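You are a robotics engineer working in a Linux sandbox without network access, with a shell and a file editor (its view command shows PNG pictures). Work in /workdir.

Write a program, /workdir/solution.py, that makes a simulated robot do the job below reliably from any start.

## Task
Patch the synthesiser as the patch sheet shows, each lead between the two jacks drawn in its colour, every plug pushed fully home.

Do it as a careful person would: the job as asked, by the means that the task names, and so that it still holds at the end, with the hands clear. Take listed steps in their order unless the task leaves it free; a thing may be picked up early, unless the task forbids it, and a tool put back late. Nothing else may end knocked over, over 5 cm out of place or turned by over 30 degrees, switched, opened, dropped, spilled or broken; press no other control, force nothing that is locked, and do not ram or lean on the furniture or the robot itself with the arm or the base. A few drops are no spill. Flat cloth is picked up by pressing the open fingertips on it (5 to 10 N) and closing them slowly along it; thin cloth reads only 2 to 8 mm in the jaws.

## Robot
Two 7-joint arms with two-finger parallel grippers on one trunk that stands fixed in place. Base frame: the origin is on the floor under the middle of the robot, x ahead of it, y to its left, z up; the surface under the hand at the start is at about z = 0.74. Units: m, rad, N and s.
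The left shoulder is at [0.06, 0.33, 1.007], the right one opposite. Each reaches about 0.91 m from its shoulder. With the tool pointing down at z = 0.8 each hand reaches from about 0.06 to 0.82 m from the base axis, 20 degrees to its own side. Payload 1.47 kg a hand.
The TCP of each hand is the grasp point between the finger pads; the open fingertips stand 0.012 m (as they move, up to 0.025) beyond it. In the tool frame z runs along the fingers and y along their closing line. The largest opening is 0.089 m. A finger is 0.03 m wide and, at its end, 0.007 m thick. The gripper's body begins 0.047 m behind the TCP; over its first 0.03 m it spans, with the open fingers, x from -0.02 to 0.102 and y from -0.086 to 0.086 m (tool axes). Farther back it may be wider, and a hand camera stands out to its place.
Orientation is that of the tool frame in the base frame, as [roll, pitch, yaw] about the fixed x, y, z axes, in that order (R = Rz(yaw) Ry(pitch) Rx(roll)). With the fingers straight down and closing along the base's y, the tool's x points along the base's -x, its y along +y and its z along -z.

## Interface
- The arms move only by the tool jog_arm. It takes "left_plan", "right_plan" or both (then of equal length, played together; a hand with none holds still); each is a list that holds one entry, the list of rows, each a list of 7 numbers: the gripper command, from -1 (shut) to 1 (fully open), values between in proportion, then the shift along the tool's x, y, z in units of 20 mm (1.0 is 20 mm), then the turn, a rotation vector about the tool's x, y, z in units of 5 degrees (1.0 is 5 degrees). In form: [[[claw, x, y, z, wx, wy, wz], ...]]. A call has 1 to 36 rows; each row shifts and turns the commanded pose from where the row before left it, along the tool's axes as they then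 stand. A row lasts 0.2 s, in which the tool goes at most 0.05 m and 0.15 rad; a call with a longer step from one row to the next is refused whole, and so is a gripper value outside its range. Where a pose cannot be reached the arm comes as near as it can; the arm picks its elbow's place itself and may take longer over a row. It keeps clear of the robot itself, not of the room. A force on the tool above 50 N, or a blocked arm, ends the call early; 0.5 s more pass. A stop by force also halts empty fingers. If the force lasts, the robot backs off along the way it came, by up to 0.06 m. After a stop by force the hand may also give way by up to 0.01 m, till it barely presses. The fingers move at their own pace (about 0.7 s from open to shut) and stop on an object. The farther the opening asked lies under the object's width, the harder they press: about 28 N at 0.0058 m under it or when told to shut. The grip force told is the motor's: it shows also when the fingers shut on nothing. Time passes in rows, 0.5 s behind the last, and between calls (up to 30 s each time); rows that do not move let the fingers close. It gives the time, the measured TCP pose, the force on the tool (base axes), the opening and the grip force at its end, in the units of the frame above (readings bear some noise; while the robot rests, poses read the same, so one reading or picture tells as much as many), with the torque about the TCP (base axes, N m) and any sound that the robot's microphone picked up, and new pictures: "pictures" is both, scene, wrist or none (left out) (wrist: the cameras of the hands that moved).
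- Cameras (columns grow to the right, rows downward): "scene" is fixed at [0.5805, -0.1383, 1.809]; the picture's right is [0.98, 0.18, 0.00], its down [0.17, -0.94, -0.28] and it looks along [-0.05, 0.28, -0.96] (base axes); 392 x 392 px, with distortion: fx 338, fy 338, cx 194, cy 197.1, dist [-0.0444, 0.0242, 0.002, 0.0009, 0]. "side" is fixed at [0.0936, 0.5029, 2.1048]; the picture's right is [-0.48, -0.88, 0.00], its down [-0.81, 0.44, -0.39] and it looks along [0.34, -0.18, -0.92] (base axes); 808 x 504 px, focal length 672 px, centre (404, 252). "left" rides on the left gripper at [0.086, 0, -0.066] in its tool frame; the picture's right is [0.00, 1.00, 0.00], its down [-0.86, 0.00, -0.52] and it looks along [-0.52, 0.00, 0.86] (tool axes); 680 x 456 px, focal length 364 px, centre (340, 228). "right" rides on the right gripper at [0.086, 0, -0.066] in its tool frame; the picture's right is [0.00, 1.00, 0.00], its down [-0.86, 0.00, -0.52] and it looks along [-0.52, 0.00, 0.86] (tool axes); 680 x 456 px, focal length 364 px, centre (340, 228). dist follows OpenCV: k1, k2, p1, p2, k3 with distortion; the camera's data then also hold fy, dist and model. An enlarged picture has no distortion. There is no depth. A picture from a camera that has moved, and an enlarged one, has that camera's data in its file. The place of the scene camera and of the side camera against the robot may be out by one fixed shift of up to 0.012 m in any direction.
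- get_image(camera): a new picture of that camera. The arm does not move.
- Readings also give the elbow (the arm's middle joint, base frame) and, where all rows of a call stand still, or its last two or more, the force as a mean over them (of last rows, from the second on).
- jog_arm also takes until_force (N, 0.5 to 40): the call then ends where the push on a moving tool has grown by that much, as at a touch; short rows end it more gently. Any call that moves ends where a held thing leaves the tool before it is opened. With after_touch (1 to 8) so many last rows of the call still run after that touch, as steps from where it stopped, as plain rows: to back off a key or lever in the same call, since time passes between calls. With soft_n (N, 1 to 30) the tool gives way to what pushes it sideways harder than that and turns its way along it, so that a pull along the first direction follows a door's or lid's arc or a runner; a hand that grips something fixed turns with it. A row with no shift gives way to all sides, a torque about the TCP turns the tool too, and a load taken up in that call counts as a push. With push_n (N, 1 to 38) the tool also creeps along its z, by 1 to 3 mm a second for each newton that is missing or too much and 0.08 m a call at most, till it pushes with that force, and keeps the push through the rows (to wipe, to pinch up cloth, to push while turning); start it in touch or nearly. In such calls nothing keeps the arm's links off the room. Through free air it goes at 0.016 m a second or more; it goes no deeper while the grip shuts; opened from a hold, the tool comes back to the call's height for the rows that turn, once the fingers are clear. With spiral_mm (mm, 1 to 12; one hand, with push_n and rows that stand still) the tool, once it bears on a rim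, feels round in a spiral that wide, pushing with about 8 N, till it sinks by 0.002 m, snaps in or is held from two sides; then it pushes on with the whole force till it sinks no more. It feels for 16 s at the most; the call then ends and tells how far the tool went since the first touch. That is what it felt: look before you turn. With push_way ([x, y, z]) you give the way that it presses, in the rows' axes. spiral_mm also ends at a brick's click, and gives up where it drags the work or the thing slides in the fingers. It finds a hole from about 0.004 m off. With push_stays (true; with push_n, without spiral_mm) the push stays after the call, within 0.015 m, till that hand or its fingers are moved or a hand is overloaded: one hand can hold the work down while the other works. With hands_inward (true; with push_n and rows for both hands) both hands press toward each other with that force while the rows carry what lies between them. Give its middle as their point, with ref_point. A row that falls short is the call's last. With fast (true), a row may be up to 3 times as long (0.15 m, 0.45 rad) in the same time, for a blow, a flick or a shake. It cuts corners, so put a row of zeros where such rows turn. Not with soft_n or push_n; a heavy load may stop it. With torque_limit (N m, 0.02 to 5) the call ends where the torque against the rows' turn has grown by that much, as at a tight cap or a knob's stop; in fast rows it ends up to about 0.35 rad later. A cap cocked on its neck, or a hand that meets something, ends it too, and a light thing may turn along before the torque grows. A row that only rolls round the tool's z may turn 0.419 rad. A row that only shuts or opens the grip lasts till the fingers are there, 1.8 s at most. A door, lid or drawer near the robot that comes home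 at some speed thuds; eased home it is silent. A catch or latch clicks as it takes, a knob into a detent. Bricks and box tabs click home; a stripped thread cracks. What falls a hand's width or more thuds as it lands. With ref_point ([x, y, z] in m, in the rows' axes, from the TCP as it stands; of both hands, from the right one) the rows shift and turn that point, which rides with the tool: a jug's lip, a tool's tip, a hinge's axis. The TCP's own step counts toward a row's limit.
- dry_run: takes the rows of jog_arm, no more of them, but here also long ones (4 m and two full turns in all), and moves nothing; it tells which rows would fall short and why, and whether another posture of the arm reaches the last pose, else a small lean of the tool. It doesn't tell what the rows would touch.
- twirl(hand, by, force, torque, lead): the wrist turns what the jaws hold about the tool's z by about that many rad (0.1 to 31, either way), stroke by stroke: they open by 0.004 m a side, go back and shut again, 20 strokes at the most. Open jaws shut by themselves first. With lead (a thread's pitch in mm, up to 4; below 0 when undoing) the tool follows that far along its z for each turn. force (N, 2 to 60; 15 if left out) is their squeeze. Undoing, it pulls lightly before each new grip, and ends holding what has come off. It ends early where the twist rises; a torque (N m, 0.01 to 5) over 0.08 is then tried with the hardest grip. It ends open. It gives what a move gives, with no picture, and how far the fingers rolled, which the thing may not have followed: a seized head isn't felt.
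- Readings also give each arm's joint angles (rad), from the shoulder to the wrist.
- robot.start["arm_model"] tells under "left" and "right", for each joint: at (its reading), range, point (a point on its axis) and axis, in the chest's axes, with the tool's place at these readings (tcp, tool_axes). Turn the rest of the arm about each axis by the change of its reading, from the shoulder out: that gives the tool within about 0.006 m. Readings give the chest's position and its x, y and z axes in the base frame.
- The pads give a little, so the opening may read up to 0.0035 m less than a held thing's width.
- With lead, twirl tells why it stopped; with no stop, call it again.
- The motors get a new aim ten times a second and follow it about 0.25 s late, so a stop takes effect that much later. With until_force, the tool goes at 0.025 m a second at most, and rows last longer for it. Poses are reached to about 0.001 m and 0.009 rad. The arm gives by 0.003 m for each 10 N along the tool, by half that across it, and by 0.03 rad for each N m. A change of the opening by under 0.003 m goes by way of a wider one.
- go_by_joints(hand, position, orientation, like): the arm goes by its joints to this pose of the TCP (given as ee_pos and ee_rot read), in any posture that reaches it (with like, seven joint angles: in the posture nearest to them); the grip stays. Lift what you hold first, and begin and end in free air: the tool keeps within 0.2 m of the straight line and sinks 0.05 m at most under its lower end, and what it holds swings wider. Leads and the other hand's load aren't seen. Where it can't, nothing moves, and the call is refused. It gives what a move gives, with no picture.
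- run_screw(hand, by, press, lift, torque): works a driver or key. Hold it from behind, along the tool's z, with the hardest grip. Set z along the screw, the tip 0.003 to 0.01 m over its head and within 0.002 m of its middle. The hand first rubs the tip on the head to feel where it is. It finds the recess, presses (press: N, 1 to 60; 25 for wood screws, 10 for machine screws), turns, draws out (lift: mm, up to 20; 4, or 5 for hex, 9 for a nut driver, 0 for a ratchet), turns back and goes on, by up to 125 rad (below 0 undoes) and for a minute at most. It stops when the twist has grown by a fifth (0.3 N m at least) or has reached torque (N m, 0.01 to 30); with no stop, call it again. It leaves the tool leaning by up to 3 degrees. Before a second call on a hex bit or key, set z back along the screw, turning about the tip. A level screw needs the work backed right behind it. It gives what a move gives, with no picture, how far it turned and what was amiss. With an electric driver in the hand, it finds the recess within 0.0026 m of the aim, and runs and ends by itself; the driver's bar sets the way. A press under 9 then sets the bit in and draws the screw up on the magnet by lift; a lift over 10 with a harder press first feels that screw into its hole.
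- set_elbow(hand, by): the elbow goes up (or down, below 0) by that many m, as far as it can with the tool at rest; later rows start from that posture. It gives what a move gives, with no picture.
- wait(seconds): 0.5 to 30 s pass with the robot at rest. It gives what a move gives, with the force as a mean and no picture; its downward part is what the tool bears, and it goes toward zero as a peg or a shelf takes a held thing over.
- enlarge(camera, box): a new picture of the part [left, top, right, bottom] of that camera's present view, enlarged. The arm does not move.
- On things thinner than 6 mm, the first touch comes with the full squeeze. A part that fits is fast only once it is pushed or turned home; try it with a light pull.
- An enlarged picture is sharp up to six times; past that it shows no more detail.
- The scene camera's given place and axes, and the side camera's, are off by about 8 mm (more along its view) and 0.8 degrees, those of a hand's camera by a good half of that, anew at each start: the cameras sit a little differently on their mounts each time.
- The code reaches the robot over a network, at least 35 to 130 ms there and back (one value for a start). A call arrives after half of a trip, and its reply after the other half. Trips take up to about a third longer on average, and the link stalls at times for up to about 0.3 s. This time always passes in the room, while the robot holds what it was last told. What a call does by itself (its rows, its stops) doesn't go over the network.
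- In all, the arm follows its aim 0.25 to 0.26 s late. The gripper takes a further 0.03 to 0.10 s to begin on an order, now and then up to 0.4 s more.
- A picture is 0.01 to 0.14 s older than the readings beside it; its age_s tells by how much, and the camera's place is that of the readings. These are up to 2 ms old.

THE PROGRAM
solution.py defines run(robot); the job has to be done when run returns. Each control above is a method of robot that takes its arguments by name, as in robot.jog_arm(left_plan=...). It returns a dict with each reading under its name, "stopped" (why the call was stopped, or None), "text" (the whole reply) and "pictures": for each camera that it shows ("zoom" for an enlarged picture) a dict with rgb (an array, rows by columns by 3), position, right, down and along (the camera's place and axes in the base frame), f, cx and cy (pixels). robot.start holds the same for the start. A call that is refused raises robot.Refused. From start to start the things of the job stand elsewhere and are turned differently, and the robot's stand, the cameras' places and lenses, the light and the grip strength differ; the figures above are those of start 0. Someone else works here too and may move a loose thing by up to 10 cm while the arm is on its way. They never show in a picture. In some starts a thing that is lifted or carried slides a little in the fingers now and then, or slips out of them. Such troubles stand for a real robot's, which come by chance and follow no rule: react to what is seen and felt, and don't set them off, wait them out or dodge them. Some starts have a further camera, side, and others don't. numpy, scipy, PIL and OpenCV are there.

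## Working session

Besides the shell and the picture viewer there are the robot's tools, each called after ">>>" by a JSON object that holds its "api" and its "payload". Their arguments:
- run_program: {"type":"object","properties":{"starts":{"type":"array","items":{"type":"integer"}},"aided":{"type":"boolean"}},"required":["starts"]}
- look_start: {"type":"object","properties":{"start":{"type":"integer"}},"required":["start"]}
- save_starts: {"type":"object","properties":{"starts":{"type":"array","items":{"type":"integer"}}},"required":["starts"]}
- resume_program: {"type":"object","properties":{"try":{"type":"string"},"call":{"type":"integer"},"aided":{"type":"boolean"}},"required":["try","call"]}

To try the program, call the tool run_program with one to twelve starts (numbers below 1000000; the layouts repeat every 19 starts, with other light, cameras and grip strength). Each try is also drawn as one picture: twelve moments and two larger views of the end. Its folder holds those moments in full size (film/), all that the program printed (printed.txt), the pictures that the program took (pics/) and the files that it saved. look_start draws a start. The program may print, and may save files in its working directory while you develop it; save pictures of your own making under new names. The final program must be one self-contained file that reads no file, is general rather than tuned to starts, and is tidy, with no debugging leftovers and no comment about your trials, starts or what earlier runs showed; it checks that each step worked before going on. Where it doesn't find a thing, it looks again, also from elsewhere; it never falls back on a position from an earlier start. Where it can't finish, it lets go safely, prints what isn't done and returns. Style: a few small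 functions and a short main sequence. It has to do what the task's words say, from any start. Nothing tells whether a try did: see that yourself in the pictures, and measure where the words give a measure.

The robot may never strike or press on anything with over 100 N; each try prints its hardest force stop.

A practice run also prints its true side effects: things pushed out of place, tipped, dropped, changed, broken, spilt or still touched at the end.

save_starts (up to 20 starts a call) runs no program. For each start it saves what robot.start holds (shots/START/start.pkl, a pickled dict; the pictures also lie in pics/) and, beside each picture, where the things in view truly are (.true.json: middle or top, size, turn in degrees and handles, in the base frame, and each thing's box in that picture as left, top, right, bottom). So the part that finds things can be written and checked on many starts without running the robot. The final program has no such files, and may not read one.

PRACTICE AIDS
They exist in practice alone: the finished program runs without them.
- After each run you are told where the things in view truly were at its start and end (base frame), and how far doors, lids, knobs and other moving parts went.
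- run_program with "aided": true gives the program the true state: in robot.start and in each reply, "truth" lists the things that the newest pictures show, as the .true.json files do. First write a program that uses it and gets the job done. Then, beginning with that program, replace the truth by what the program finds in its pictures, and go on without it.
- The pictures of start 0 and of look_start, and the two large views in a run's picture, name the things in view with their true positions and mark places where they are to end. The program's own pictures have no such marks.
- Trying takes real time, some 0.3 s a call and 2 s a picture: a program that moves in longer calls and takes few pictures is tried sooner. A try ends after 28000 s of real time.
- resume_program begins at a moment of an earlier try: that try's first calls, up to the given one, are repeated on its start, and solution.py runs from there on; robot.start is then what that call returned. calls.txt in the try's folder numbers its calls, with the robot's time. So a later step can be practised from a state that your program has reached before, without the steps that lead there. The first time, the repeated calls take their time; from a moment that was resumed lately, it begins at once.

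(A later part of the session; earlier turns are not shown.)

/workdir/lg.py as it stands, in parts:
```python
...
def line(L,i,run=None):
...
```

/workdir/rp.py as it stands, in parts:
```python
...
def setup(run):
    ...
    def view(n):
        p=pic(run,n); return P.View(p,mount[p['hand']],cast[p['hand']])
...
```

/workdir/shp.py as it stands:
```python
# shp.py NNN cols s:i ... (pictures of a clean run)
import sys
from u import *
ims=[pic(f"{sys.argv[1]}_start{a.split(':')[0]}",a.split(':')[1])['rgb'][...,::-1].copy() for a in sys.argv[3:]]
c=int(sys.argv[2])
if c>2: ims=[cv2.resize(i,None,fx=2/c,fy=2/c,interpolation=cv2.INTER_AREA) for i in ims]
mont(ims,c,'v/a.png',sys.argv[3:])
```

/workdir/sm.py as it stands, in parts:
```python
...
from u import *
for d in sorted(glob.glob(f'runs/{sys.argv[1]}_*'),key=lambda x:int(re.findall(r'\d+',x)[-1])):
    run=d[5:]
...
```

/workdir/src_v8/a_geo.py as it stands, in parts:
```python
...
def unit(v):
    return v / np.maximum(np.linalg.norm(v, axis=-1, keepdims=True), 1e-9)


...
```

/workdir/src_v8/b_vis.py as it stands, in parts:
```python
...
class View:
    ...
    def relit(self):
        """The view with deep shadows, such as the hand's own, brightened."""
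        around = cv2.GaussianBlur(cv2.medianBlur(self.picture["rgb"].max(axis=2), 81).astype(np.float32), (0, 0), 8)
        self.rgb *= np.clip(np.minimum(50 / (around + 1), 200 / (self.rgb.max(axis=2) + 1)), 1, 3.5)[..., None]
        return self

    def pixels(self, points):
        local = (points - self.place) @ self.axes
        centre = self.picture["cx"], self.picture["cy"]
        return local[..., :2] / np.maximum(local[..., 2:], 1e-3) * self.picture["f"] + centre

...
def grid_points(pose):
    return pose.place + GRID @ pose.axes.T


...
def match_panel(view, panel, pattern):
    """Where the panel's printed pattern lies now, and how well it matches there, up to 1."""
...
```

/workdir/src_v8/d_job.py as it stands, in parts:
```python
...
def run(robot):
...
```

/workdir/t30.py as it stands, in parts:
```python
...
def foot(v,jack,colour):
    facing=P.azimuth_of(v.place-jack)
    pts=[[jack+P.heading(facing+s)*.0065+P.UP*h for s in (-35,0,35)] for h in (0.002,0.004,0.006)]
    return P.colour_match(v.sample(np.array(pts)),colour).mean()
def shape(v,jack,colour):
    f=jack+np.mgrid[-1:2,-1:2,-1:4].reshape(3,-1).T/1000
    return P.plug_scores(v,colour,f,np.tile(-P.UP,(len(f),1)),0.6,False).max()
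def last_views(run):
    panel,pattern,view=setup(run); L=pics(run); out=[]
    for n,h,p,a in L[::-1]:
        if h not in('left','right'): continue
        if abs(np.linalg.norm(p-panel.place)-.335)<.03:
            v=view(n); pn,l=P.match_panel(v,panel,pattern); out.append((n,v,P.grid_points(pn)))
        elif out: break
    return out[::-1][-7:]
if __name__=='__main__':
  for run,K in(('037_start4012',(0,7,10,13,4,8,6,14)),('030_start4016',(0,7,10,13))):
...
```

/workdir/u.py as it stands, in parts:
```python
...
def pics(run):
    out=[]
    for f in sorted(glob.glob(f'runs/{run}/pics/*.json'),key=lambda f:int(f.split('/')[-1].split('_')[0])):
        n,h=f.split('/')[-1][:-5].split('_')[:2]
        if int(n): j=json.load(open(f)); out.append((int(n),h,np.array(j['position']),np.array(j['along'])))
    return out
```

>>> {"api": "run_program", "payload": {"starts": [5017,5018,5019,5022,5023,5024,5026,5027,5028,5029,5030,5031]}}

```text
start 5017: the program ran to its end; ended at 942 s after 445 calls; force stops 0; side effects: none; picture: runs/038_start5017/film.png
truly, at the start (base frame, m): synthesiser cable middle [0.718, -0.15, 0.751]; synthesiser cable plug middle [0.617, -0.133, 0.754], turned -90.0 degrees; synthesiser cable plug middle [0.617, -0.167, 0.754], turned -90.0 degrees; synthesiser cable middle [0.603, 0.503, 0.751]; synthesiser cable plug middle [0.587, 0.402, 0.754], turned 1.0 degrees; synthesiser cable plug middle [0.621, 0.402, 0.754], turned 1.0 degrees; synthesiser cable middle [0.718, -0.288, 0.751]; synthesiser cable plug middle [0.617, -0.271, 0.754], turned -90.0 degrees; synthesiser cable plug middle [0.617, -0.305, 0.754], turned -90.0 degrees; synthesiser cable middle [0.465, 0.501, 0.751]; synthesiser cable plug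 middle [0.449, 0.4, 0.754], turned 1.0 degrees; synthesiser cable plug middle [0.483, 0.401, 0.754], turned 1.0 degrees; synthesiser cable middle [0.672, 0.503, 0.751]; synthesiser cable plug middle [0.656, 0.403, 0.754], turned 1.0 degrees; synthesiser cable plug middle [0.69, 0.403, 0.754], turned 1.0 degrees; synthesiser cable middle [0.718, -0.219, 0.751]
truly, at the end (base frame, m): synthesiser cable middle [0.537, 0.251, 0.894]; synthesiser cable plug middle [0.553, 0.224, 0.795], turned 37.0 degrees; synthesiser cable plug middle [0.515, 0.274, 0.795], turned 128.0 degrees; synthesiser cable middle [0.515, 0.226, 0.888]; synthesiser cable plug middle [0.477, 0.273, 0.795], turned -51.0 degrees; synthesiser cable plug middle [0.515, 0.173, 0.795], turned -128.0 degrees; synthesiser cable middle [0.543, 0.2, 0.891]; synthesiser cable plug middle [0.553, 0.174, 0.795], turned 38.0 degrees; synthesiser cable plug middle [0.515, 0.224, 0.795], turned 121.0 degrees; synthesiser cable middle [0.529, 0.178, 0.888]; synthesiser cable plug middle [0.477, 0.223, 0.795], turned -62.0 degrees; synthesiser cable plug middle [0.554, 0.124, 0.795], turned -124.0 degrees; synthesiser cable middle [0.533, 0.131, 0.886]; synthesiser cable plug middle [0.477, 0.173, 0.795], turned -66.0 degrees; synthesiser cable plug middle [0.554, 0.074, 0.795], turned -119.0 degrees; synthesiser cable middle [0.532, 0.084, 0.889]
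All leads are patched.

start 5018: the program ran to its end; ended at 1015 s after 461 calls; force stops 0; side effects: none; picture: runs/038_start5018/film.png
truly, at the start (base frame, m): synthesiser cable middle [0.774, -0.147, 0.751]; synthesiser cable plug middle [0.673, -0.131, 0.754], turned -89.0 degrees; synthesiser cable plug middle [0.673, -0.164, 0.754], turned -90.0 degrees; synthesiser cable middle [0.627, 0.501, 0.751]; synthesiser cable plug middle [0.607, 0.401, 0.754], turned -2.0 degrees; synthesiser cable plug middle [0.641, 0.4, 0.754], turned -2.0 degrees; synthesiser cable middle [0.775, -0.285, 0.751]; synthesiser cable plug middle [0.674, -0.269, 0.754], turned -89.0 degrees; synthesiser cable plug middle [0.675, -0.302, 0.754], turned -90.0 degrees; synthesiser cable middle [0.489, 0.505, 0.751]; synthesiser cable plug middle [0.469, 0.405, 0.754], turned -2.0 degrees; synthesiser cable plug middle [0.503, 0.404, 0.754], turned -2.0 degrees; synthesiser cable middle [0.696, 0.498, 0.751]; synthesiser cable plug middle [0.676, 0.398, 0.754], turned -2.0 degrees; synthesiser cable plug middle [0.71, 0.397, 0.754], turned -2.0 degrees; synthesiser cable middle [0.774, -0.216, 0.751]
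truly, at the end (base frame, m): synthesiser cable middle [0.595, 0.269, 0.893]; synthesiser cable plug middle [0.606, 0.238, 0.795], turned 33.0 degrees; synthesiser cable plug middle [0.569, 0.289, 0.795], turned 130.0 degrees; synthesiser cable middle [0.57, 0.242, 0.888]; synthesiser cable plug middle [0.531, 0.289, 0.795], turned -60.0 degrees; synthesiser cable plug middle [0.567, 0.188, 0.795], turned -129.0 degrees; synthesiser cable middle [0.6, 0.221, 0.89]; synthesiser cable plug middle [0.605, 0.188, 0.795], turned 29.0 degrees; synthesiser cable plug middle [0.568, 0.239, 0.795], turned 126.0 degrees; synthesiser cable middle [0.583, 0.193, 0.887]; synthesiser cable plug middle [0.53, 0.239, 0.795], turned -66.0 degrees; synthesiser cable plug middle [0.604, 0.138, 0.795], turned -124.0 degrees; synthesiser cable middle [0.585, 0.146, 0.885]; synthesiser cable plug middle [0.529, 0.189, 0.795], turned -70.0 degrees; synthesiser cable plug middle [0.603, 0.088, 0.795], turned -121.0 degrees; synthesiser cable middle [0.583, 0.098, 0.888]
All leads are patched.

start 5019: the program ran to its end; ended at 1029 s after 461 calls; force stops 0; side effects: none; picture: runs/038_start5019/film.png
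truly, at the start (base frame, m): synthesiser cable middle [0.818, -0.151, 0.751]; synthesiser cable plug middle [0.717, -0.134, 0.754], turned -90.0 degrees; synthesiser cable plug middle [0.717, -0.167, 0.754], turned -90.0 degrees; synthesiser cable middle [0.685, 0.496, 0.751]; synthesiser cable plug middle [0.669, 0.395, 0.754], turned 1.0 degrees; synthesiser cable plug middle [0.703, 0.395, 0.754], turned 1.0 degrees; synthesiser cable middle [0.818, -0.289, 0.751]; synthesiser cable plug middle [0.717, -0.272, 0.754], turned -90.0 degrees; synthesiser cable plug middle [0.717, -0.305, 0.754], turned -90.0 degrees; synthesiser cable middle [0.547, 0.494, 0.751]; synthesiser cable plug middle [0.531, 0.393, 0.754], turned 1.0 degrees; synthesiser cable plug middle [0.565, 0.394, 0.754], turned 1.0 degrees; synthesiser cable middle [0.754, 0.496, 0.751]; synthesiser cable plug middle [0.738, 0.396, 0.754], turned 1.0 degrees; synthesiser cable plug middle [0.772, 0.396, 0.754], turned 1.0 degrees; synthesiser cable middle [0.818, -0.22, 0.751]
truly, at the end (base frame, m): synthesiser cable middle [0.643, 0.259, 0.89]; synthesiser cable plug middle [0.654, 0.219, 0.795], turned 36.0 degrees; synthesiser cable plug middle [0.612, 0.266, 0.795], turned 126.0 degrees; synthesiser cable middle [0.619, 0.219, 0.887]; synthesiser cable plug middle [0.574, 0.263, 0.795], turned -57.0 degrees; synthesiser cable plug middle [0.621, 0.166, 0.795], turned -119.0 degrees; synthesiser cable middle [0.639, 0.191, 0.883]; synthesiser cable plug middle [0.659, 0.17, 0.795], turned 34.0 degrees; synthesiser cable plug middle [0.616, 0.216, 0.795], turned 128.0 degrees; synthesiser cable middle [0.635, 0.177, 0.886]; synthesiser cable plug middle [0.579, 0.213, 0.795], turned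 -56.0 degrees; synthesiser cable plug middle [0.663, 0.12, 0.795], turned -121.0 degrees; synthesiser cable middle [0.638, 0.124, 0.888]; synthesiser cable plug middle [0.583, 0.163, 0.795], turned -58.0 degrees; synthesiser cable plug middle [0.667, 0.07, 0.795], turned -119.0 degrees; synthesiser cable middle [0.642, 0.078, 0.889]
Pushed home but not made out in the last look: a plug of green.
All leads are patched.

start 5022: the program ran to its end; ended at 955 s after 454 calls; force stops 0; side effects: none; picture: runs/038_start5022/film.png
truly, at the start (base frame, m): synthesiser cable middle [0.72, -0.154, 0.751]; synthesiser cable plug middle [0.62, -0.136, 0.754], turned -90.0 degrees; synthesiser cable plug middle [0.62, -0.17, 0.754], turned -90.0 degrees; synthesiser cable middle [0.589, 0.491, 0.751]; synthesiser cable plug middle [0.572, 0.39, 0.754], turned 0.0 degrees; synthesiser cable plug middle [0.606, 0.39, 0.754], turned 0.0 degrees; synthesiser cable middle [0.719, -0.292, 0.751]; synthesiser cable plug middle [0.619, -0.274, 0.754], turned -90.0 degrees; synthesiser cable plug middle [0.619, -0.308, 0.754], turned -90.0 degrees; synthesiser cable middle [0.451, 0.491, 0.751]; synthesiser cable plug middle [0.434, 0.39, 0.754], turned 0.0 degrees; synthesiser cable plug middle [0.468, 0.39, 0.754], turned 0.0 degrees; synthesiser cable middle [0.658, 0.491, 0.751]; synthesiser cable plug middle [0.641, 0.39, 0.754], turned 0.0 degrees; synthesiser cable plug middle [0.675, 0.39, 0.754], turned 0.0 degrees; synthesiser cable middle [0.72, -0.223, 0.751]
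truly, at the end (base frame, m): synthesiser cable middle [0.55, 0.27, 0.894]; synthesiser cable plug middle [0.564, 0.241, 0.795], turned 35.0 degrees; synthesiser cable plug middle [0.526, 0.291, 0.795], turned 123.0 degrees; synthesiser cable middle [0.53, 0.244, 0.887]; synthesiser cable plug middle [0.488, 0.291, 0.795], turned -63.0 degrees; synthesiser cable plug middle [0.526, 0.191, 0.795], turned -124.0 degrees; synthesiser cable middle [0.541, 0.215, 0.874]; synthesiser cable plug middle [0.564, 0.191, 0.795], turned 30.0 degrees; synthesiser cable plug middle [0.526, 0.241, 0.795], turned 127.0 degrees; synthesiser cable middle [0.542, 0.195, 0.887]; synthesiser cable plug middle [0.488, 0.241, 0.795], turned -60.0 degrees; synthesiser cable plug middle [0.565, 0.141, 0.795], turned -128.0 degrees; synthesiser cable middle [0.543, 0.149, 0.887]; synthesiser cable plug middle [0.488, 0.191, 0.795], turned -62.0 degrees; synthesiser cable plug middle [0.565, 0.091, 0.795], turned -126.0 degrees; synthesiser cable middle [0.544, 0.102, 0.888]
All leads are patched.

start 5023: the program ran to its end; ended at 948 s after 452 calls; force stops 0; side effects: none; picture: runs/038_start5023/film.png
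truly, at the start (base frame, m): synthesiser cable middle [0.718, -0.1, 0.751]; synthesiser cable plug middle [0.617, -0.083, 0.754], turned -90.0 degrees; synthesiser cable plug middle [0.617, -0.117, 0.754], turned -90.0 degrees; synthesiser cable middle [0.644, 0.553, 0.751]; synthesiser cable plug middle [0.626, 0.452, 0.754], turned -1.0 degrees; synthesiser cable plug middle [0.66, 0.452, 0.754], turned -1.0 degrees; synthesiser cable middle [0.718, -0.238, 0.751]; synthesiser cable plug middle [0.617, -0.221, 0.754], turned -90.0 degrees; synthesiser cable plug middle [0.617, -0.255, 0.754], turned -90.0 degrees; synthesiser cable middle [0.506, 0.554, 0.751]; synthesiser cable plug middle [0.488, 0.454, 0.754], turned -1.0 degrees; synthesiser cable plug middle [0.522, 0.454, 0.754], turned -1.0 degrees; synthesiser cable middle [0.713, 0.552, 0.751]; synthesiser cable plug middle [0.695, 0.451, 0.754], turned -1.0 degrees; synthesiser cable plug middle [0.729, 0.451, 0.754], turned -1.0 degrees; synthesiser cable middle [0.718, -0.169, 0.751]
truly, at the end (base frame, m): synthesiser cable middle [0.553, 0.29, 0.894]; synthesiser cable plug middle [0.567, 0.26, 0.795], turned 37.0 degrees; synthesiser cable plug middle [0.529, 0.31, 0.795], turned 108.0 degrees; synthesiser cable middle [0.531, 0.263, 0.888]; synthesiser cable plug middle [0.491, 0.31, 0.795], turned -65.0 degrees; synthesiser cable plug middle [0.529, 0.21, 0.795], turned -126.0 degrees; synthesiser cable middle [0.555, 0.239, 0.888]; synthesiser cable plug middle [0.567, 0.21, 0.795], turned 35.0 degrees; synthesiser cable plug middle [0.529, 0.26, 0.795], turned 121.0 degrees; synthesiser cable middle [0.544, 0.214, 0.887]; synthesiser cable plug middle [0.491, 0.26, 0.795], turned -71.0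 degrees; synthesiser cable plug middle [0.567, 0.16, 0.795], turned -118.0 degrees; synthesiser cable middle [0.544, 0.168, 0.887]; synthesiser cable plug middle [0.491, 0.21, 0.795], turned -63.0 degrees; synthesiser cable plug middle [0.567, 0.11, 0.795], turned -124.0 degrees; synthesiser cable middle [0.543, 0.12, 0.889]
All leads are patched.

start 5024: the program ran to its end; ended at 952 s after 452 calls; force stops 0; side effects: none; picture: runs/038_start5024/film.png
truly, at the start (base frame, m): synthesiser cable middle [0.718, -0.101, 0.751]; synthesiser cable plug middle [0.617, -0.084, 0.754], turned -90.0 degrees; synthesiser cable plug middle [0.617, -0.117, 0.754], turned -90.0 degrees; synthesiser cable middle [0.59, 0.541, 0.751]; synthesiser cable plug middle [0.573, 0.44, 0.754], turned 0.0 degrees; synthesiser cable plug middle [0.606, 0.44, 0.754], turned 0.0 degrees; synthesiser cable middle [0.718, -0.239, 0.751]; synthesiser cable plug middle [0.617, -0.222, 0.754], turned -90.0 degrees; synthesiser cable plug middle [0.617, -0.255, 0.754], turned -90.0 degrees; synthesiser cable middle [0.452, 0.541, 0.751]; synthesiser cable plug middle [0.435, 0.44, 0.754], turned 0.0 degrees; synthesiser cable plug middle [0.468, 0.44, 0.754], turned 0.0 degrees; synthesiser cable middle [0.659, 0.541, 0.751]; synthesiser cable plug middle [0.642, 0.44, 0.754], turned 0.0 degrees; synthesiser cable plug middle [0.675, 0.44, 0.754], turned 0.0 degrees; synthesiser cable middle [0.718, -0.17, 0.751]
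truly, at the end (base frame, m): synthesiser cable middle [0.544, 0.31, 0.894]; synthesiser cable plug middle [0.556, 0.28, 0.795], turned 31.0 degrees; synthesiser cable plug middle [0.52, 0.331, 0.795], turned 124.0 degrees; synthesiser cable middle [0.523, 0.286, 0.886]; synthesiser cable plug middle [0.482, 0.331, 0.795], turned -69.0 degrees; synthesiser cable plug middle [0.518, 0.231, 0.795], turned -124.0 degrees; synthesiser cable middle [0.548, 0.262, 0.891]; synthesiser cable plug middle [0.555, 0.23, 0.795], turned 35.0 degrees; synthesiser cable plug middle [0.519, 0.281, 0.795], turned 125.0 degrees; synthesiser cable middle [0.536, 0.235, 0.886]; synthesiser cable plug middle [0.481, 0.281, 0.795], turned -66.0 degrees; synthesiser cable plug middle [0.555, 0.18, 0.795], turned -124.0 degrees; synthesiser cable middle [0.534, 0.188, 0.886]; synthesiser cable plug middle [0.48, 0.231, 0.795], turned -63.0 degrees; synthesiser cable plug middle [0.553, 0.13, 0.795], turned -128.0 degrees; synthesiser cable middle [0.533, 0.141, 0.888]
All leads are patched.

start 5026: the program ran to its end; ended at 996 s after 455 calls; force stops 0; side effects: none; picture: runs/038_start5026/film.png
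truly, at the start (base frame, m): synthesiser cable middle [0.773, -0.154, 0.751]; synthesiser cable plug middle [0.672, -0.138, 0.754], turned -89.0 degrees; synthesiser cable plug middle [0.673, -0.172, 0.754], turned -89.0 degrees; synthesiser cable middle [0.64, 0.491, 0.751]; synthesiser cable plug middle [0.623, 0.39, 0.754], turned 0.0 degrees; synthesiser cable plug middle [0.656, 0.39, 0.754], turned 0.0 degrees; synthesiser cable middle [0.775, -0.292, 0.751]; synthesiser cable plug middle [0.674, -0.276, 0.754], turned -89.0 degrees; synthesiser cable plug middle [0.674, -0.31, 0.754], turned -89.0 degrees; synthesiser cable middle [0.502, 0.491, 0.751]; synthesiser cable plug middle [0.485, 0.39, 0.754], turned 0.0 degrees; synthesiser cable plug middle [0.518, 0.39, 0.754], turned 0.0 degrees; synthesiser cable middle [0.709, 0.491, 0.751]; synthesiser cable plug middle [0.692, 0.39, 0.754], turned 0.0 degrees; synthesiser cable plug middle [0.725, 0.39, 0.754], turned 0.0 degrees; synthesiser cable middle [0.774, -0.223, 0.751]
truly, at the end (base frame, m): synthesiser cable middle [0.598, 0.251, 0.894]; synthesiser cable plug middle [0.613, 0.22, 0.795], turned 34.0 degrees; synthesiser cable plug middle [0.575, 0.27, 0.795], turned 121.0 degrees; synthesiser cable middle [0.574, 0.222, 0.889]; synthesiser cable plug middle [0.537, 0.27, 0.795], turned -67.0 degrees; synthesiser cable plug middle [0.575, 0.17, 0.795], turned -128.0 degrees; synthesiser cable middle [0.603, 0.201, 0.891]; synthesiser cable plug middle [0.613, 0.17, 0.795], turned 29.0 degrees; synthesiser cable plug middle [0.575, 0.22, 0.795], turned 125.0 degrees; synthesiser cable middle [0.588, 0.174, 0.888]; synthesiser cable plug middle [0.537, 0.22, 0.795], turned -62.0 degrees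; synthesiser cable plug middle [0.613, 0.12, 0.795], turned -126.0 degrees; synthesiser cable middle [0.59, 0.128, 0.887]; synthesiser cable plug middle [0.537, 0.17, 0.795], turned -53.0 degrees; synthesiser cable plug middle [0.614, 0.07, 0.795], turned -129.0 degrees; synthesiser cable middle [0.591, 0.081, 0.889]
All leads are patched.

start 5027: the program ran to its end; ended at 963 s after 459 calls; force stops 0; side effects: none; picture: runs/038_start5027/film.png
truly, at the start (base frame, m): synthesiser cable middle [0.818, -0.151, 0.751]; synthesiser cable plug middle [0.717, -0.134, 0.754], turned -90.0 degrees; synthesiser cable plug middle [0.717, -0.167, 0.754], turned -90.0 degrees; synthesiser cable middle [0.69, 0.491, 0.751]; synthesiser cable plug middle [0.673, 0.39, 0.754], turned 0.0 degrees; synthesiser cable plug middle [0.706, 0.39, 0.754], turned 0.0 degrees; synthesiser cable middle [0.818, -0.289, 0.751]; synthesiser cable plug middle [0.717, -0.272, 0.754], turned -90.0 degrees; synthesiser cable plug middle [0.717, -0.305, 0.754], turned -90.0 degrees; synthesiser cable middle [0.552, 0.491, 0.751]; synthesiser cable plug middle [0.535, 0.39, 0.754], turned 0.0 degrees; synthesiser cable plug middle [0.568, 0.39, 0.754], turned 0.0 degrees; synthesiser cable middle [0.759, 0.491, 0.751]; synthesiser cable plug middle [0.742, 0.39, 0.754], turned 0.0 degrees; synthesiser cable plug middle [0.775, 0.39, 0.754], turned 0.0 degrees; synthesiser cable middle [0.818, -0.22, 0.751]
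truly, at the end (base frame, m): synthesiser cable middle [0.623, 0.259, 0.892]; synthesiser cable plug middle [0.639, 0.223, 0.795], turned 35.0 degrees; synthesiser cable plug middle [0.596, 0.269, 0.795], turned 129.0 degrees; synthesiser cable middle [0.599, 0.222, 0.889]; synthesiser cable plug middle [0.558, 0.265, 0.795], turned -58.0 degrees; synthesiser cable plug middle [0.606, 0.169, 0.795], turned -119.0 degrees; synthesiser cable middle [0.621, 0.191, 0.881]; synthesiser cable plug middle [0.643, 0.173, 0.795], turned 36.0 degrees; synthesiser cable plug middle [0.601, 0.219, 0.795], turned 130.0 degrees; synthesiser cable middle [0.618, 0.177, 0.888]; synthesiser cable plug middle [0.563, 0.216, 0.795], turned -58.0 degrees; synthesiser cable plug middle [0.648, 0.123, 0.795], turned -118.0 degrees; synthesiser cable middle [0.624, 0.128, 0.887]; synthesiser cable plug middle [0.568, 0.166, 0.795], turned -54.0 degrees; synthesiser cable plug middle [0.653, 0.073, 0.795], turned -122.0 degrees; synthesiser cable middle [0.618, 0.1, 0.893]
All leads are patched.

start 5028: the program ran to its end; ended at 1039 s after 495 calls; force stops 0; side effects: none; picture: runs/038_start5028/film.png
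truly, at the start (base frame, m): synthesiser cable middle [0.768, -0.201, 0.751]; synthesiser cable plug middle [0.667, -0.184, 0.754], turned -90.0 degrees; synthesiser cable plug middle [0.667, -0.217, 0.754], turned -90.0 degrees; synthesiser cable middle [0.642, 0.446, 0.751]; synthesiser cable plug middle [0.627, 0.346, 0.754], turned 1.0 degrees; synthesiser cable plug middle [0.661, 0.346, 0.754], turned 1.0 degrees; synthesiser cable middle [0.768, -0.339, 0.751]; synthesiser cable plug middle [0.667, -0.322, 0.754], turned -90.0 degrees; synthesiser cable plug middle [0.667, -0.355, 0.754], turned -90.0 degrees; synthesiser cable middle [0.504, 0.444, 0.751]; synthesiser cable plug middle [0.489, 0.343, 0.754], turned 1.0 degrees; synthesiser cable plug middle [0.523, 0.344, 0.754], turned 1.0 degrees; synthesiser cable middle [0.711, 0.447, 0.751]; synthesiser cable plug middle [0.696, 0.347, 0.754], turned 1.0 degrees; synthesiser cable plug middle [0.73, 0.347, 0.754], turned 1.0 degrees; synthesiser cable middle [0.768, -0.27, 0.751]
truly, at the end (base frame, m): synthesiser cable middle [0.583, 0.199, 0.893]; synthesiser cable plug middle [0.595, 0.166, 0.795], turned 44.0 degrees; synthesiser cable plug middle [0.554, 0.213, 0.795], turned 115.0 degrees; synthesiser cable middle [0.557, 0.167, 0.888]; synthesiser cable plug middle [0.516, 0.211, 0.795], turned -56.0 degrees; synthesiser cable plug middle [0.561, 0.114, 0.795], turned -125.0 degrees; synthesiser cable middle [0.55, 0.137, 0.83]; synthesiser cable plug middle [0.599, 0.116, 0.795], turned 5.0 degrees; synthesiser cable plug middle [0.557, 0.164, 0.795], turned 124.0 degrees; synthesiser cable middle [0.576, 0.118, 0.887]; synthesiser cable plug middle [0.519, 0.161, 0.795], turned -61.0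 degrees; synthesiser cable plug middle [0.602, 0.066, 0.795], turned -111.0 degrees; synthesiser cable middle [0.578, 0.071, 0.888]; synthesiser cable plug middle [0.523, 0.111, 0.795], turned -57.0 degrees; synthesiser cable plug middle [0.605, 0.016, 0.795], turned -122.0 degrees; synthesiser cable middle [0.582, 0.025, 0.888]
All leads are patched.

start 5029: the program ran to its end; ended at 1006 s after 449 calls; force stops 0; side effects: none; picture: runs/038_start5029/film.png
truly, at the start (base frame, m): synthesiser cable middle [0.718, -0.15, 0.751]; synthesiser cable plug middle [0.617, -0.133, 0.754], turned -90.0 degrees; synthesiser cable plug middle [0.617, -0.167, 0.754], turned -90.0 degrees; synthesiser cable middle [0.581, 0.504, 0.751]; synthesiser cable plug middle [0.566, 0.403, 0.754], turned 1.0 degrees; synthesiser cable plug middle [0.6, 0.404, 0.754], turned 1.0 degrees; synthesiser cable middle [0.718, -0.288, 0.751]; synthesiser cable plug middle [0.617, -0.271, 0.754], turned -90.0 degrees; synthesiser cable plug middle [0.617, -0.305, 0.754], turned -90.0 degrees; synthesiser cable middle [0.443, 0.501, 0.751]; synthesiser cable plug middle [0.428, 0.401, 0.754], turned 1.0 degrees; synthesiser cable plug middle [0.462, 0.401, 0.754], turned 1.0 degrees; synthesiser cable middle [0.65, 0.505, 0.751]; synthesiser cable plug middle [0.635, 0.404, 0.754], turned 1.0 degrees; synthesiser cable plug middle [0.669, 0.405, 0.754], turned 1.0 degrees; synthesiser cable middle [0.718, -0.219, 0.751]
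truly, at the end (base frame, m): synthesiser cable middle [0.549, 0.262, 0.886]; synthesiser cable plug middle [0.551, 0.22, 0.795], turned 41.0 degrees; synthesiser cable plug middle [0.51, 0.268, 0.795], turned 128.0 degrees; synthesiser cable middle [0.515, 0.223, 0.887]; synthesiser cable plug middle [0.472, 0.265, 0.795], turned -67.0 degrees; synthesiser cable plug middle [0.517, 0.168, 0.795], turned -122.0 degrees; synthesiser cable middle [0.544, 0.206, 0.892]; synthesiser cable plug middle [0.555, 0.17, 0.795], turned 38.0 degrees; synthesiser cable plug middle [0.513, 0.218, 0.795], turned 130.0 degrees; synthesiser cable middle [0.535, 0.179, 0.885]; synthesiser cable plug middle [0.475, 0.215, 0.795], turned -51.0 degrees; synthesiser cable plug middle [0.558, 0.121, 0.795], turned -123.0 degrees; synthesiser cable middle [0.536, 0.128, 0.886]; synthesiser cable plug middle [0.479, 0.165, 0.795], turned -60.0 degrees; synthesiser cable plug middle [0.562, 0.071, 0.795], turned -120.0 degrees; synthesiser cable middle [0.528, 0.102, 0.893]
All leads are patched.

start 5030: the program ran to its end; ended at 1011 s after 453 calls; force stops 0; side effects: none; picture: runs/038_start5030/film.png
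truly, at the start (base frame, m): synthesiser cable middle [0.718, -0.151, 0.751]; synthesiser cable plug middle [0.617, -0.134, 0.754], turned -90.0 degrees; synthesiser cable plug middle [0.617, -0.167, 0.754], turned -90.0 degrees; synthesiser cable middle [0.586, 0.503, 0.751]; synthesiser cable plug middle [0.572, 0.402, 0.754], turned 2.0 degrees; synthesiser cable plug middle [0.606, 0.403, 0.754], turned 2.0 degrees; synthesiser cable middle [0.718, -0.289, 0.751]; synthesiser cable plug middle [0.617, -0.272, 0.754], turned -90.0 degrees; synthesiser cable plug middle [0.617, -0.305, 0.754], turned -90.0 degrees; synthesiser cable middle [0.448, 0.498, 0.751]; synthesiser cable plug middle [0.434, 0.397, 0.754], turned 2.0 degrees; synthesiser cable plug middle [0.468, 0.398, 0.754], turned 2.0 degrees; synthesiser cable middle [0.655, 0.505, 0.751]; synthesiser cable plug middle [0.641, 0.404, 0.754], turned 2.0 degrees; synthesiser cable plug middle [0.675, 0.405, 0.754], turned 2.0 degrees; synthesiser cable middle [0.718, -0.22, 0.751]
truly, at the end (base frame, m): synthesiser cable middle [0.55, 0.265, 0.894]; synthesiser cable plug middle [0.563, 0.235, 0.795], turned 36.0 degrees; synthesiser cable plug middle [0.524, 0.284, 0.795], turned 129.0 degrees; synthesiser cable middle [0.526, 0.238, 0.888]; synthesiser cable plug middle [0.486, 0.284, 0.795], turned -64.0 degrees; synthesiser cable plug middle [0.526, 0.184, 0.795], turned -123.0 degrees; synthesiser cable middle [0.555, 0.212, 0.89]; synthesiser cable plug middle [0.564, 0.185, 0.795], turned 30.0 degrees; synthesiser cable plug middle [0.525, 0.234, 0.795], turned 131.0 degrees; synthesiser cable middle [0.541, 0.189, 0.888]; synthesiser cable plug middle [0.487, 0.234, 0.795], turned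 -61.0 degrees; synthesiser cable plug middle [0.564, 0.135, 0.795], turned -124.0 degrees; synthesiser cable middle [0.545, 0.144, 0.885]; synthesiser cable plug middle [0.488, 0.184, 0.795], turned -63.0 degrees; synthesiser cable plug middle [0.565, 0.085, 0.795], turned -123.0 degrees; synthesiser cable middle [0.542, 0.095, 0.888]
All leads are patched.

start 5031: the program ran to its end; ended at 1016 s after 481 calls; force stops 0; side effects: none; picture: runs/038_start5031/film.png
truly, at the start (base frame, m): synthesiser cable middle [0.718, -0.201, 0.751]; synthesiser cable plug middle [0.617, -0.184, 0.754], turned -90.0 degrees; synthesiser cable plug middle [0.617, -0.217, 0.754], turned -90.0 degrees; synthesiser cable middle [0.58, 0.444, 0.751]; synthesiser cable plug middle [0.557, 0.345, 0.754], turned -4.0 degrees; synthesiser cable plug middle [0.591, 0.342, 0.754], turned -4.0 degrees; synthesiser cable middle [0.718, -0.339, 0.751]; synthesiser cable plug middle [0.617, -0.322, 0.754], turned -90.0 degrees; synthesiser cable plug middle [0.617, -0.355, 0.754], turned -90.0 degrees; synthesiser cable middle [0.443, 0.453, 0.751]; synthesiser cable plug middle [0.419, 0.354, 0.754], turned -4.0 degrees; synthesiser cable plug middle [0.453, 0.351, 0.754], turned -4.0 degrees; synthesiser cable middle [0.649, 0.439, 0.751]; synthesiser cable plug middle [0.626, 0.34, 0.754], turned -4.0 degrees; synthesiser cable plug middle [0.66, 0.338, 0.754], turned -4.0 degrees; synthesiser cable middle [0.718, -0.27, 0.751]
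truly, at the end (base frame, m): synthesiser cable middle [0.529, 0.203, 0.893]; synthesiser cable plug middle [0.544, 0.174, 0.795], turned 43.0 degrees; synthesiser cable plug middle [0.5, 0.219, 0.795], turned 125.0 degrees; synthesiser cable middle [0.504, 0.172, 0.889]; synthesiser cable plug middle [0.462, 0.214, 0.795], turned -54.0 degrees; synthesiser cable plug middle [0.512, 0.119, 0.795], turned -116.0 degrees; synthesiser cable middle [0.501, 0.143, 0.831]; synthesiser cable plug middle [0.55, 0.124, 0.795], turned 9.0 degrees; synthesiser cable plug middle [0.506, 0.169, 0.795], turned 124.0 degrees; synthesiser cable middle [0.525, 0.125, 0.888]; synthesiser cable plug middle [0.468, 0.165, 0.795], turned -56.0 degrees; synthesiser cable plug middle [0.556, 0.074, 0.795], turned -113.0 degrees; synthesiser cable middle [0.535, 0.081, 0.886]; synthesiser cable plug middle [0.474, 0.115, 0.795], turned -58.0 degrees; synthesiser cable plug middle [0.562, 0.025, 0.795], turned -120.0 degrees; synthesiser cable middle [0.539, 0.035, 0.888]
All leads are patched.
```

```bash
cd /workdir && cat > ver.py <<'E'
from t30 import *
from multiprocessing import Pool
def one(run):
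    cv2.setNumThreads(1); Vs=last_views(run); row=[]
    for n,v,G in Vs: v.relit()
    for k in(10,13,9,16,12,17):
        n,v,G=max(Vs,key=lambda x:foot(x[1],x[2][k],COL[k])+shape(x[1],x[2][k],COL[k])+2*np.linalg.norm((x[1].place-x[2][k])[:2]))
        a,b=v.pixels(G[k]),v.pixels(G[k]+P.UP*.028); u=P.unit(b-a); r=np.array([-u[1],u[0]]); s=1/3.
        M=np.column_stack([r*s,-u*s,a-r*s*52+u*s*105])
        im=cv2.warpAffine(np.clip(v.rgb*1.3,0,255).astype(np.uint8)[...,::-1],M,(104,150),flags=cv2.WARP_INVERSE_MAP|cv2.INTER_CUBIC)
        for x in(0,94): cv2.line(im,(x,105),(x+10,105),(255,255,0),1)
        row.append(im)
    im=np.hstack(row+[np.zeros((150,8,3),np.uint8)]); cv2.putText(im,run.split('start')[1],(2,14),0,.5,(0,255,255),1)
    return im,(run,len(Vs),Vs[-1][0]==pics(run)[-1][0])
if __name__=='__main__':
    with Pool(2) as p: O=p.map(one,[d[5:] for d in sorted(glob.glob(f'runs/{sys.argv[1]}_*'))])
    I=[o[0] for o in O]; I+=[I[0]*0]*(len(I)%2); print([o[1] for o in O])
    cv2.imwrite('v/a.png',np.vstack([np.hstack(I[i:i+2]) for i in range(0,len(I),2)]))
E
python3 ver.py 038
```

```text
[('038_start5017', 3, True), ('038_start5018', 5, True), ('038_start5019', 7, True), ('038_start5022', 5, True), ('038_start5023', 5, True), ('038_start5024', 5, True), ('038_start5026', 5, True), ('038_start5027', 6, True), ('038_start5028', 5, True), ('038_start5029', 3, True), ('038_start5030', 5, True), ('038_start5031', 3, True)]
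```

View /workdir/v/a.png

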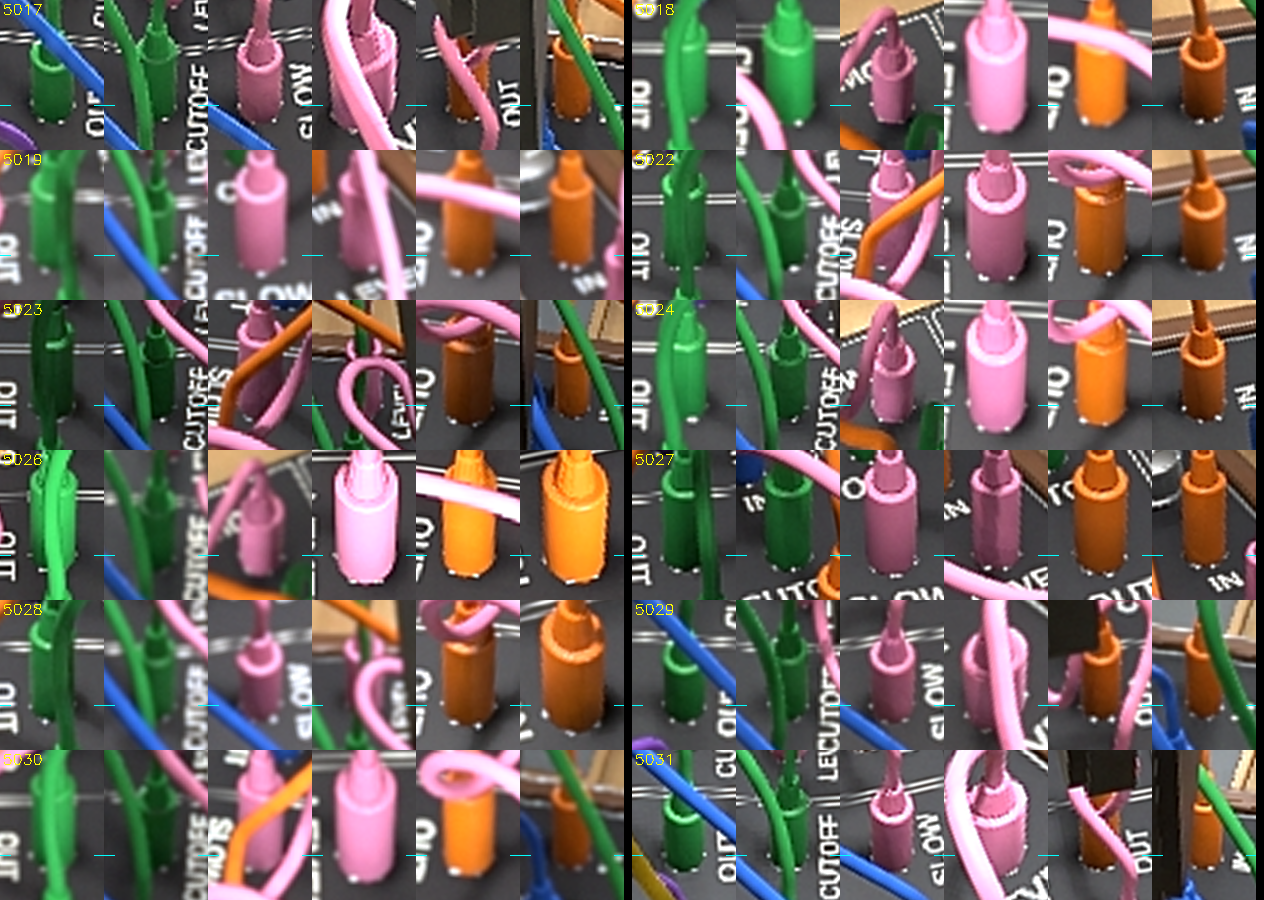

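```bash
cd /workdir && cat > t32.py <<'E'
from rp import *
import sys
for s in sys.argv[2:]:
    run=f'{sys.argv[1]}_start{s}'; panel,pattern,view=setup(run); L=pics(run); G=P.grid_points(panel); o=[]
    for j in range(10,len(L)-1):
        n,h,p,a=L[j]; n2,h2,p2,a2=L[j+1]
        if h==h2=='left' and n2==n+2 and np.linalg.norm((p-p2)[:2])<.02 and p2[2]>.915 and p[2]-p2[2]>.07:
            v=view(n); pn,l=P.match_panel(v,panel,pattern); tcp=p2[:2]+P.unit(a2[:2])*.086; k=np.linalg.norm(G[:,:2]-tcp,axis=1).argmin()
            o.append(f"{n}:j{k}({np.linalg.norm(pn.place-panel.place)*1000:.0f}mm,+{L[j+2][0]-n2})")
    print(s,' '.join(o))
E
python3 t32.py 038 5017 5018 5019 5022 5023 5024 5026 5027 5028 5029 5030 5031
```

```text
5017 63:j1(2mm,+10) 123:j4(1mm,+9) 141:j8(0mm,+9) 185:j0(1mm,+9) 202:j7(0mm,+8) 245:j3(1mm,+8) 261:j11(0mm,+8) 303:j6(1mm,+8) 319:j14(0mm,+9) 354:j10(1mm,+11) 373:j13(0mm,+9) 408:j9(0mm,+7) 424:j16(1mm,+7) 464:j12(0mm,+8) 480:j17(1mm,+8)
5018 126:j4(0mm,+9) 144:j8(0mm,+10) 189:j0(1mm,+8) 206:j7(0mm,+9) 249:j3(1mm,+8) 266:j11(0mm,+9) 309:j6(0mm,+8) 325:j14(0mm,+9) 360:j10(0mm,+11) 379:j13(0mm,+9) 414:j9(0mm,+8) 430:j16(0mm,+9) 472:j12(0mm,+7) 488:j17(0mm,+8)
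5019 63:j1(1mm,+10) 82:j5(1mm,+10) 121:j4(1mm,+8) 138:j8(0mm,+10) 183:j0(1mm,+8) 242:j3(1mm,+8) 258:j11(0mm,+9) 301:j6(0mm,+8) 317:j14(0mm,+9) 352:j10(1mm,+11) 371:j13(1mm,+9) 406:j9(1mm,+8) 422:j16(1mm,+9) 464:j12(0mm,+7) 479:j17(1mm,+8)
5022 62:j1(0mm,+10) 124:j4(0mm,+9) 142:j8(0mm,+10) 187:j0(0mm,+8) 204:j7(0mm,+8) 246:j3(0mm,+8) 262:j11(0mm,+8) 304:j6(0mm,+8) 320:j14(1mm,+9) 355:j10(0mm,+11) 374:j13(0mm,+9) 409:j9(0mm,+7) 425:j16(1mm,+7) 465:j12(1mm,+8) 481:j17(0mm,+8)
5023 62:j1(1mm,+10) 122:j4(0mm,+8) 139:j8(0mm,+9) 183:j0(1mm,+8) 242:j3(0mm,+8) 259:j11(0mm,+8) 301:j6(1mm,+8) 317:j14(1mm,+9) 352:j10(0mm,+11) 371:j13(0mm,+9) 406:j9(0mm,+8) 422:j16(1mm,+8) 463:j12(1mm,+7)
5024 62:j1(1mm,+10) 122:j4(0mm,+9) 183:j0(1mm,+9) 243:j3(0mm,+8) 260:j11(1mm,+8) 302:j6(1mm,+8) 318:j14(1mm,+9) 353:j10(0mm,+11) 372:j13(1mm,+9) 407:j9(0mm,+8) 423:j16(1mm,+8) 464:j12(1mm,+7) 479:j17(1mm,+8)
5026 63:j1(3mm,+10) 82:j5(3mm,+11) 124:j4(3mm,+9) 186:j0(4mm,+8) 203:j7(2mm,+8) 245:j3(2mm,+8) 262:j11(1mm,+8) 303:j6(1mm,+8) 319:j14(1mm,+9) 354:j10(1mm,+11) 373:j13(0mm,+9) 408:j9(0mm,+8) 424:j16(2mm,+9) 466:j12(1mm,+7) 482:j17(2mm,+7)
5027 63:j1(1mm,+10) 140:j8(1mm,+10) 185:j0(1mm,+8) 244:j3(1mm,+8) 260:j11(1mm,+9) 303:j6(0mm,+8) 319:j14(1mm,+9) 354:j10(0mm,+11) 373:j13(1mm,+9) 408:j9(0mm,+7) 424:j16(2mm,+8) 465:j12(1mm,+8) 481:j17(2mm,+9)
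5028 62:j1(2mm,+10) 122:j4(1mm,+9) 140:j8(1mm,+9) 184:j0(1mm,+9) 201:j7(0mm,+9) 244:j3(1mm,+24) 286:j3(1mm,+8) 302:j11(0mm,+8) 344:j6(0mm,+8) 360:j14(0mm,+9) 395:j10(0mm,+11) 414:j13(0mm,+9) 449:j9(0mm,+8) 465:j16(1mm,+7) 505:j12(0mm,+8) 521:j17(1mm,+9)
5029 62:j1(0mm,+10) 124:j4(0mm,+9) 142:j8(0mm,+9) 186:j0(0mm,+8) 245:j3(0mm,+8) 262:j11(0mm,+8) 303:j6(0mm,+8) 355:j10(0mm,+10) 374:j13(1mm,+9) 409:j9(0mm,+11) 428:j16(4mm,+8) 469:j12(4mm,+7) 484:j17(4mm,+8)
5030 82:j5(1mm,+11) 123:j4(1mm,+9) 184:j0(1mm,+8) 201:j7(0mm,+8) 243:j3(1mm,+8) 260:j11(0mm,+8) 301:j6(1mm,+8) 318:j14(0mm,+8) 353:j10(0mm,+10) 372:j13(1mm,+8) 422:j16(1mm,+8) 463:j12(0mm,+8) 479:j17(1mm,+7)
5031 62:j1(2mm,+10) 122:j4(1mm,+9) 140:j8(1mm,+9) 184:j0(1mm,+9) 201:j7(1mm,+8) 244:j3(1mm,+24) 283:j3(1mm,+8) 299:j11(0mm,+8) 341:j6(0mm,+8) 357:j14(0mm,+9) 392:j10(1mm,+10) 411:j13(0mm,+9) 461:j16(1mm,+8) 502:j12(0mm,+7) 518:j17(0mm,+7)
```

```bash
cd /workdir && python3 shp.py 038 3 5028:140 5028:184 5028:201 5028:244 5028:246 5028:286 5017:141 5017:185 5017:245 5031:184 5031:244 5031:283
```

```text
(no output)
```

View /workdir/v/a.png

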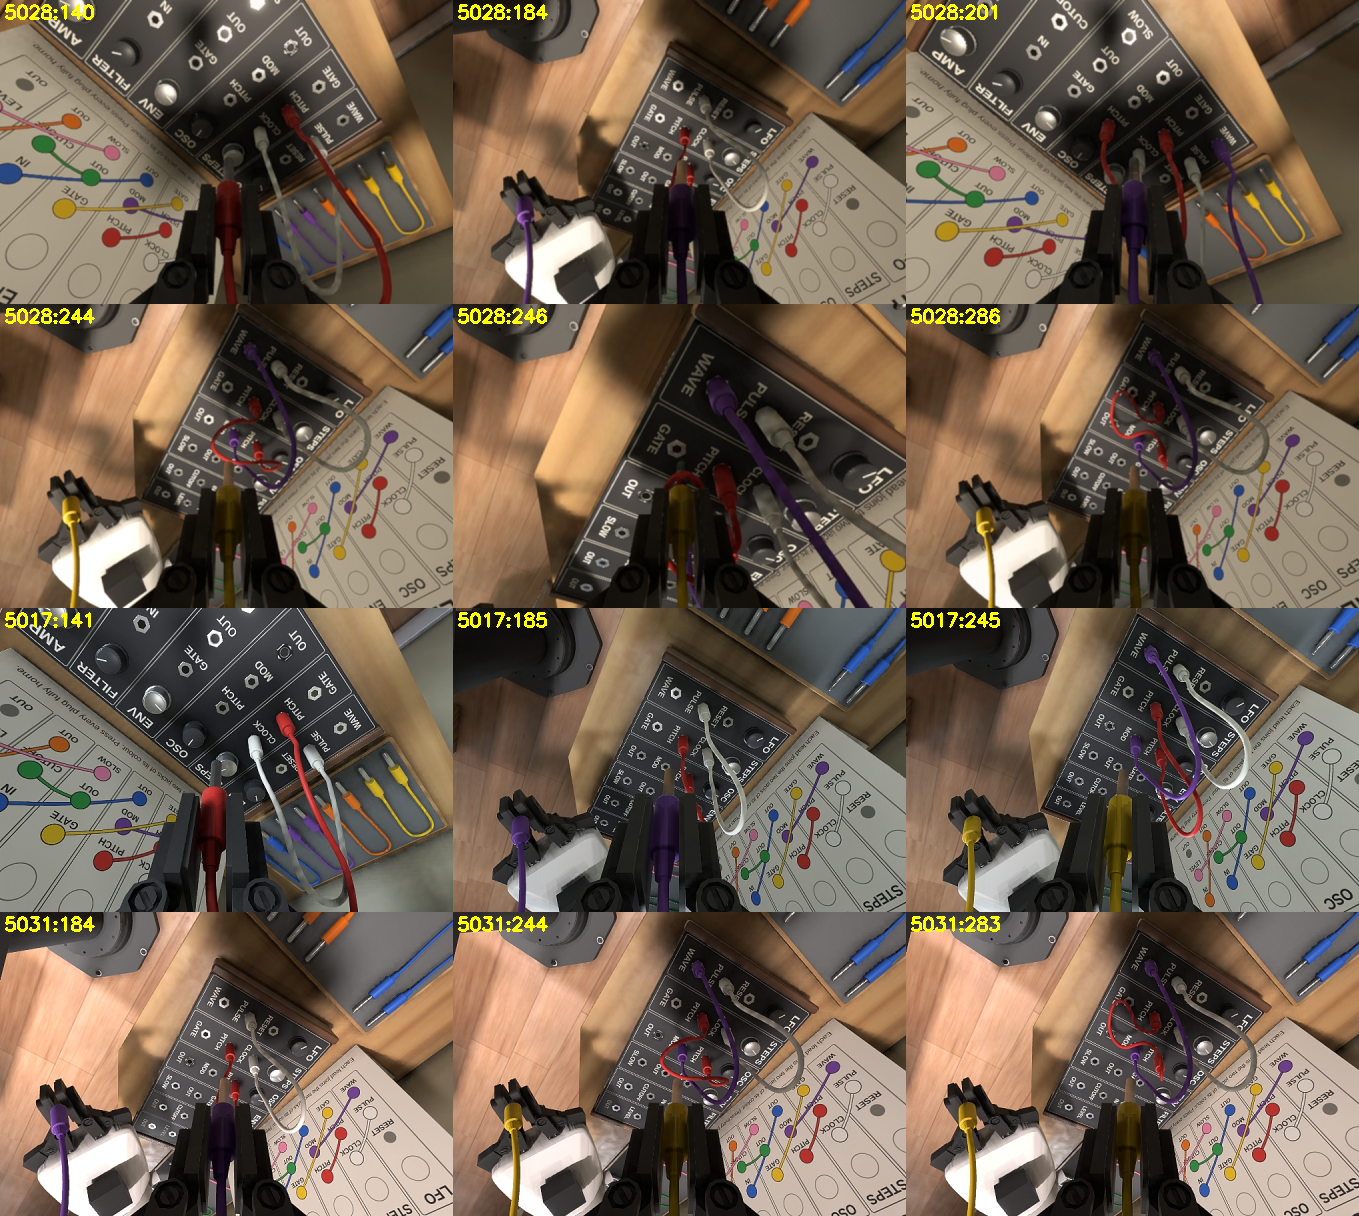

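```bash
cd /workdir && cmp solution.py sol_v8.py
```

```text
(no output)
```

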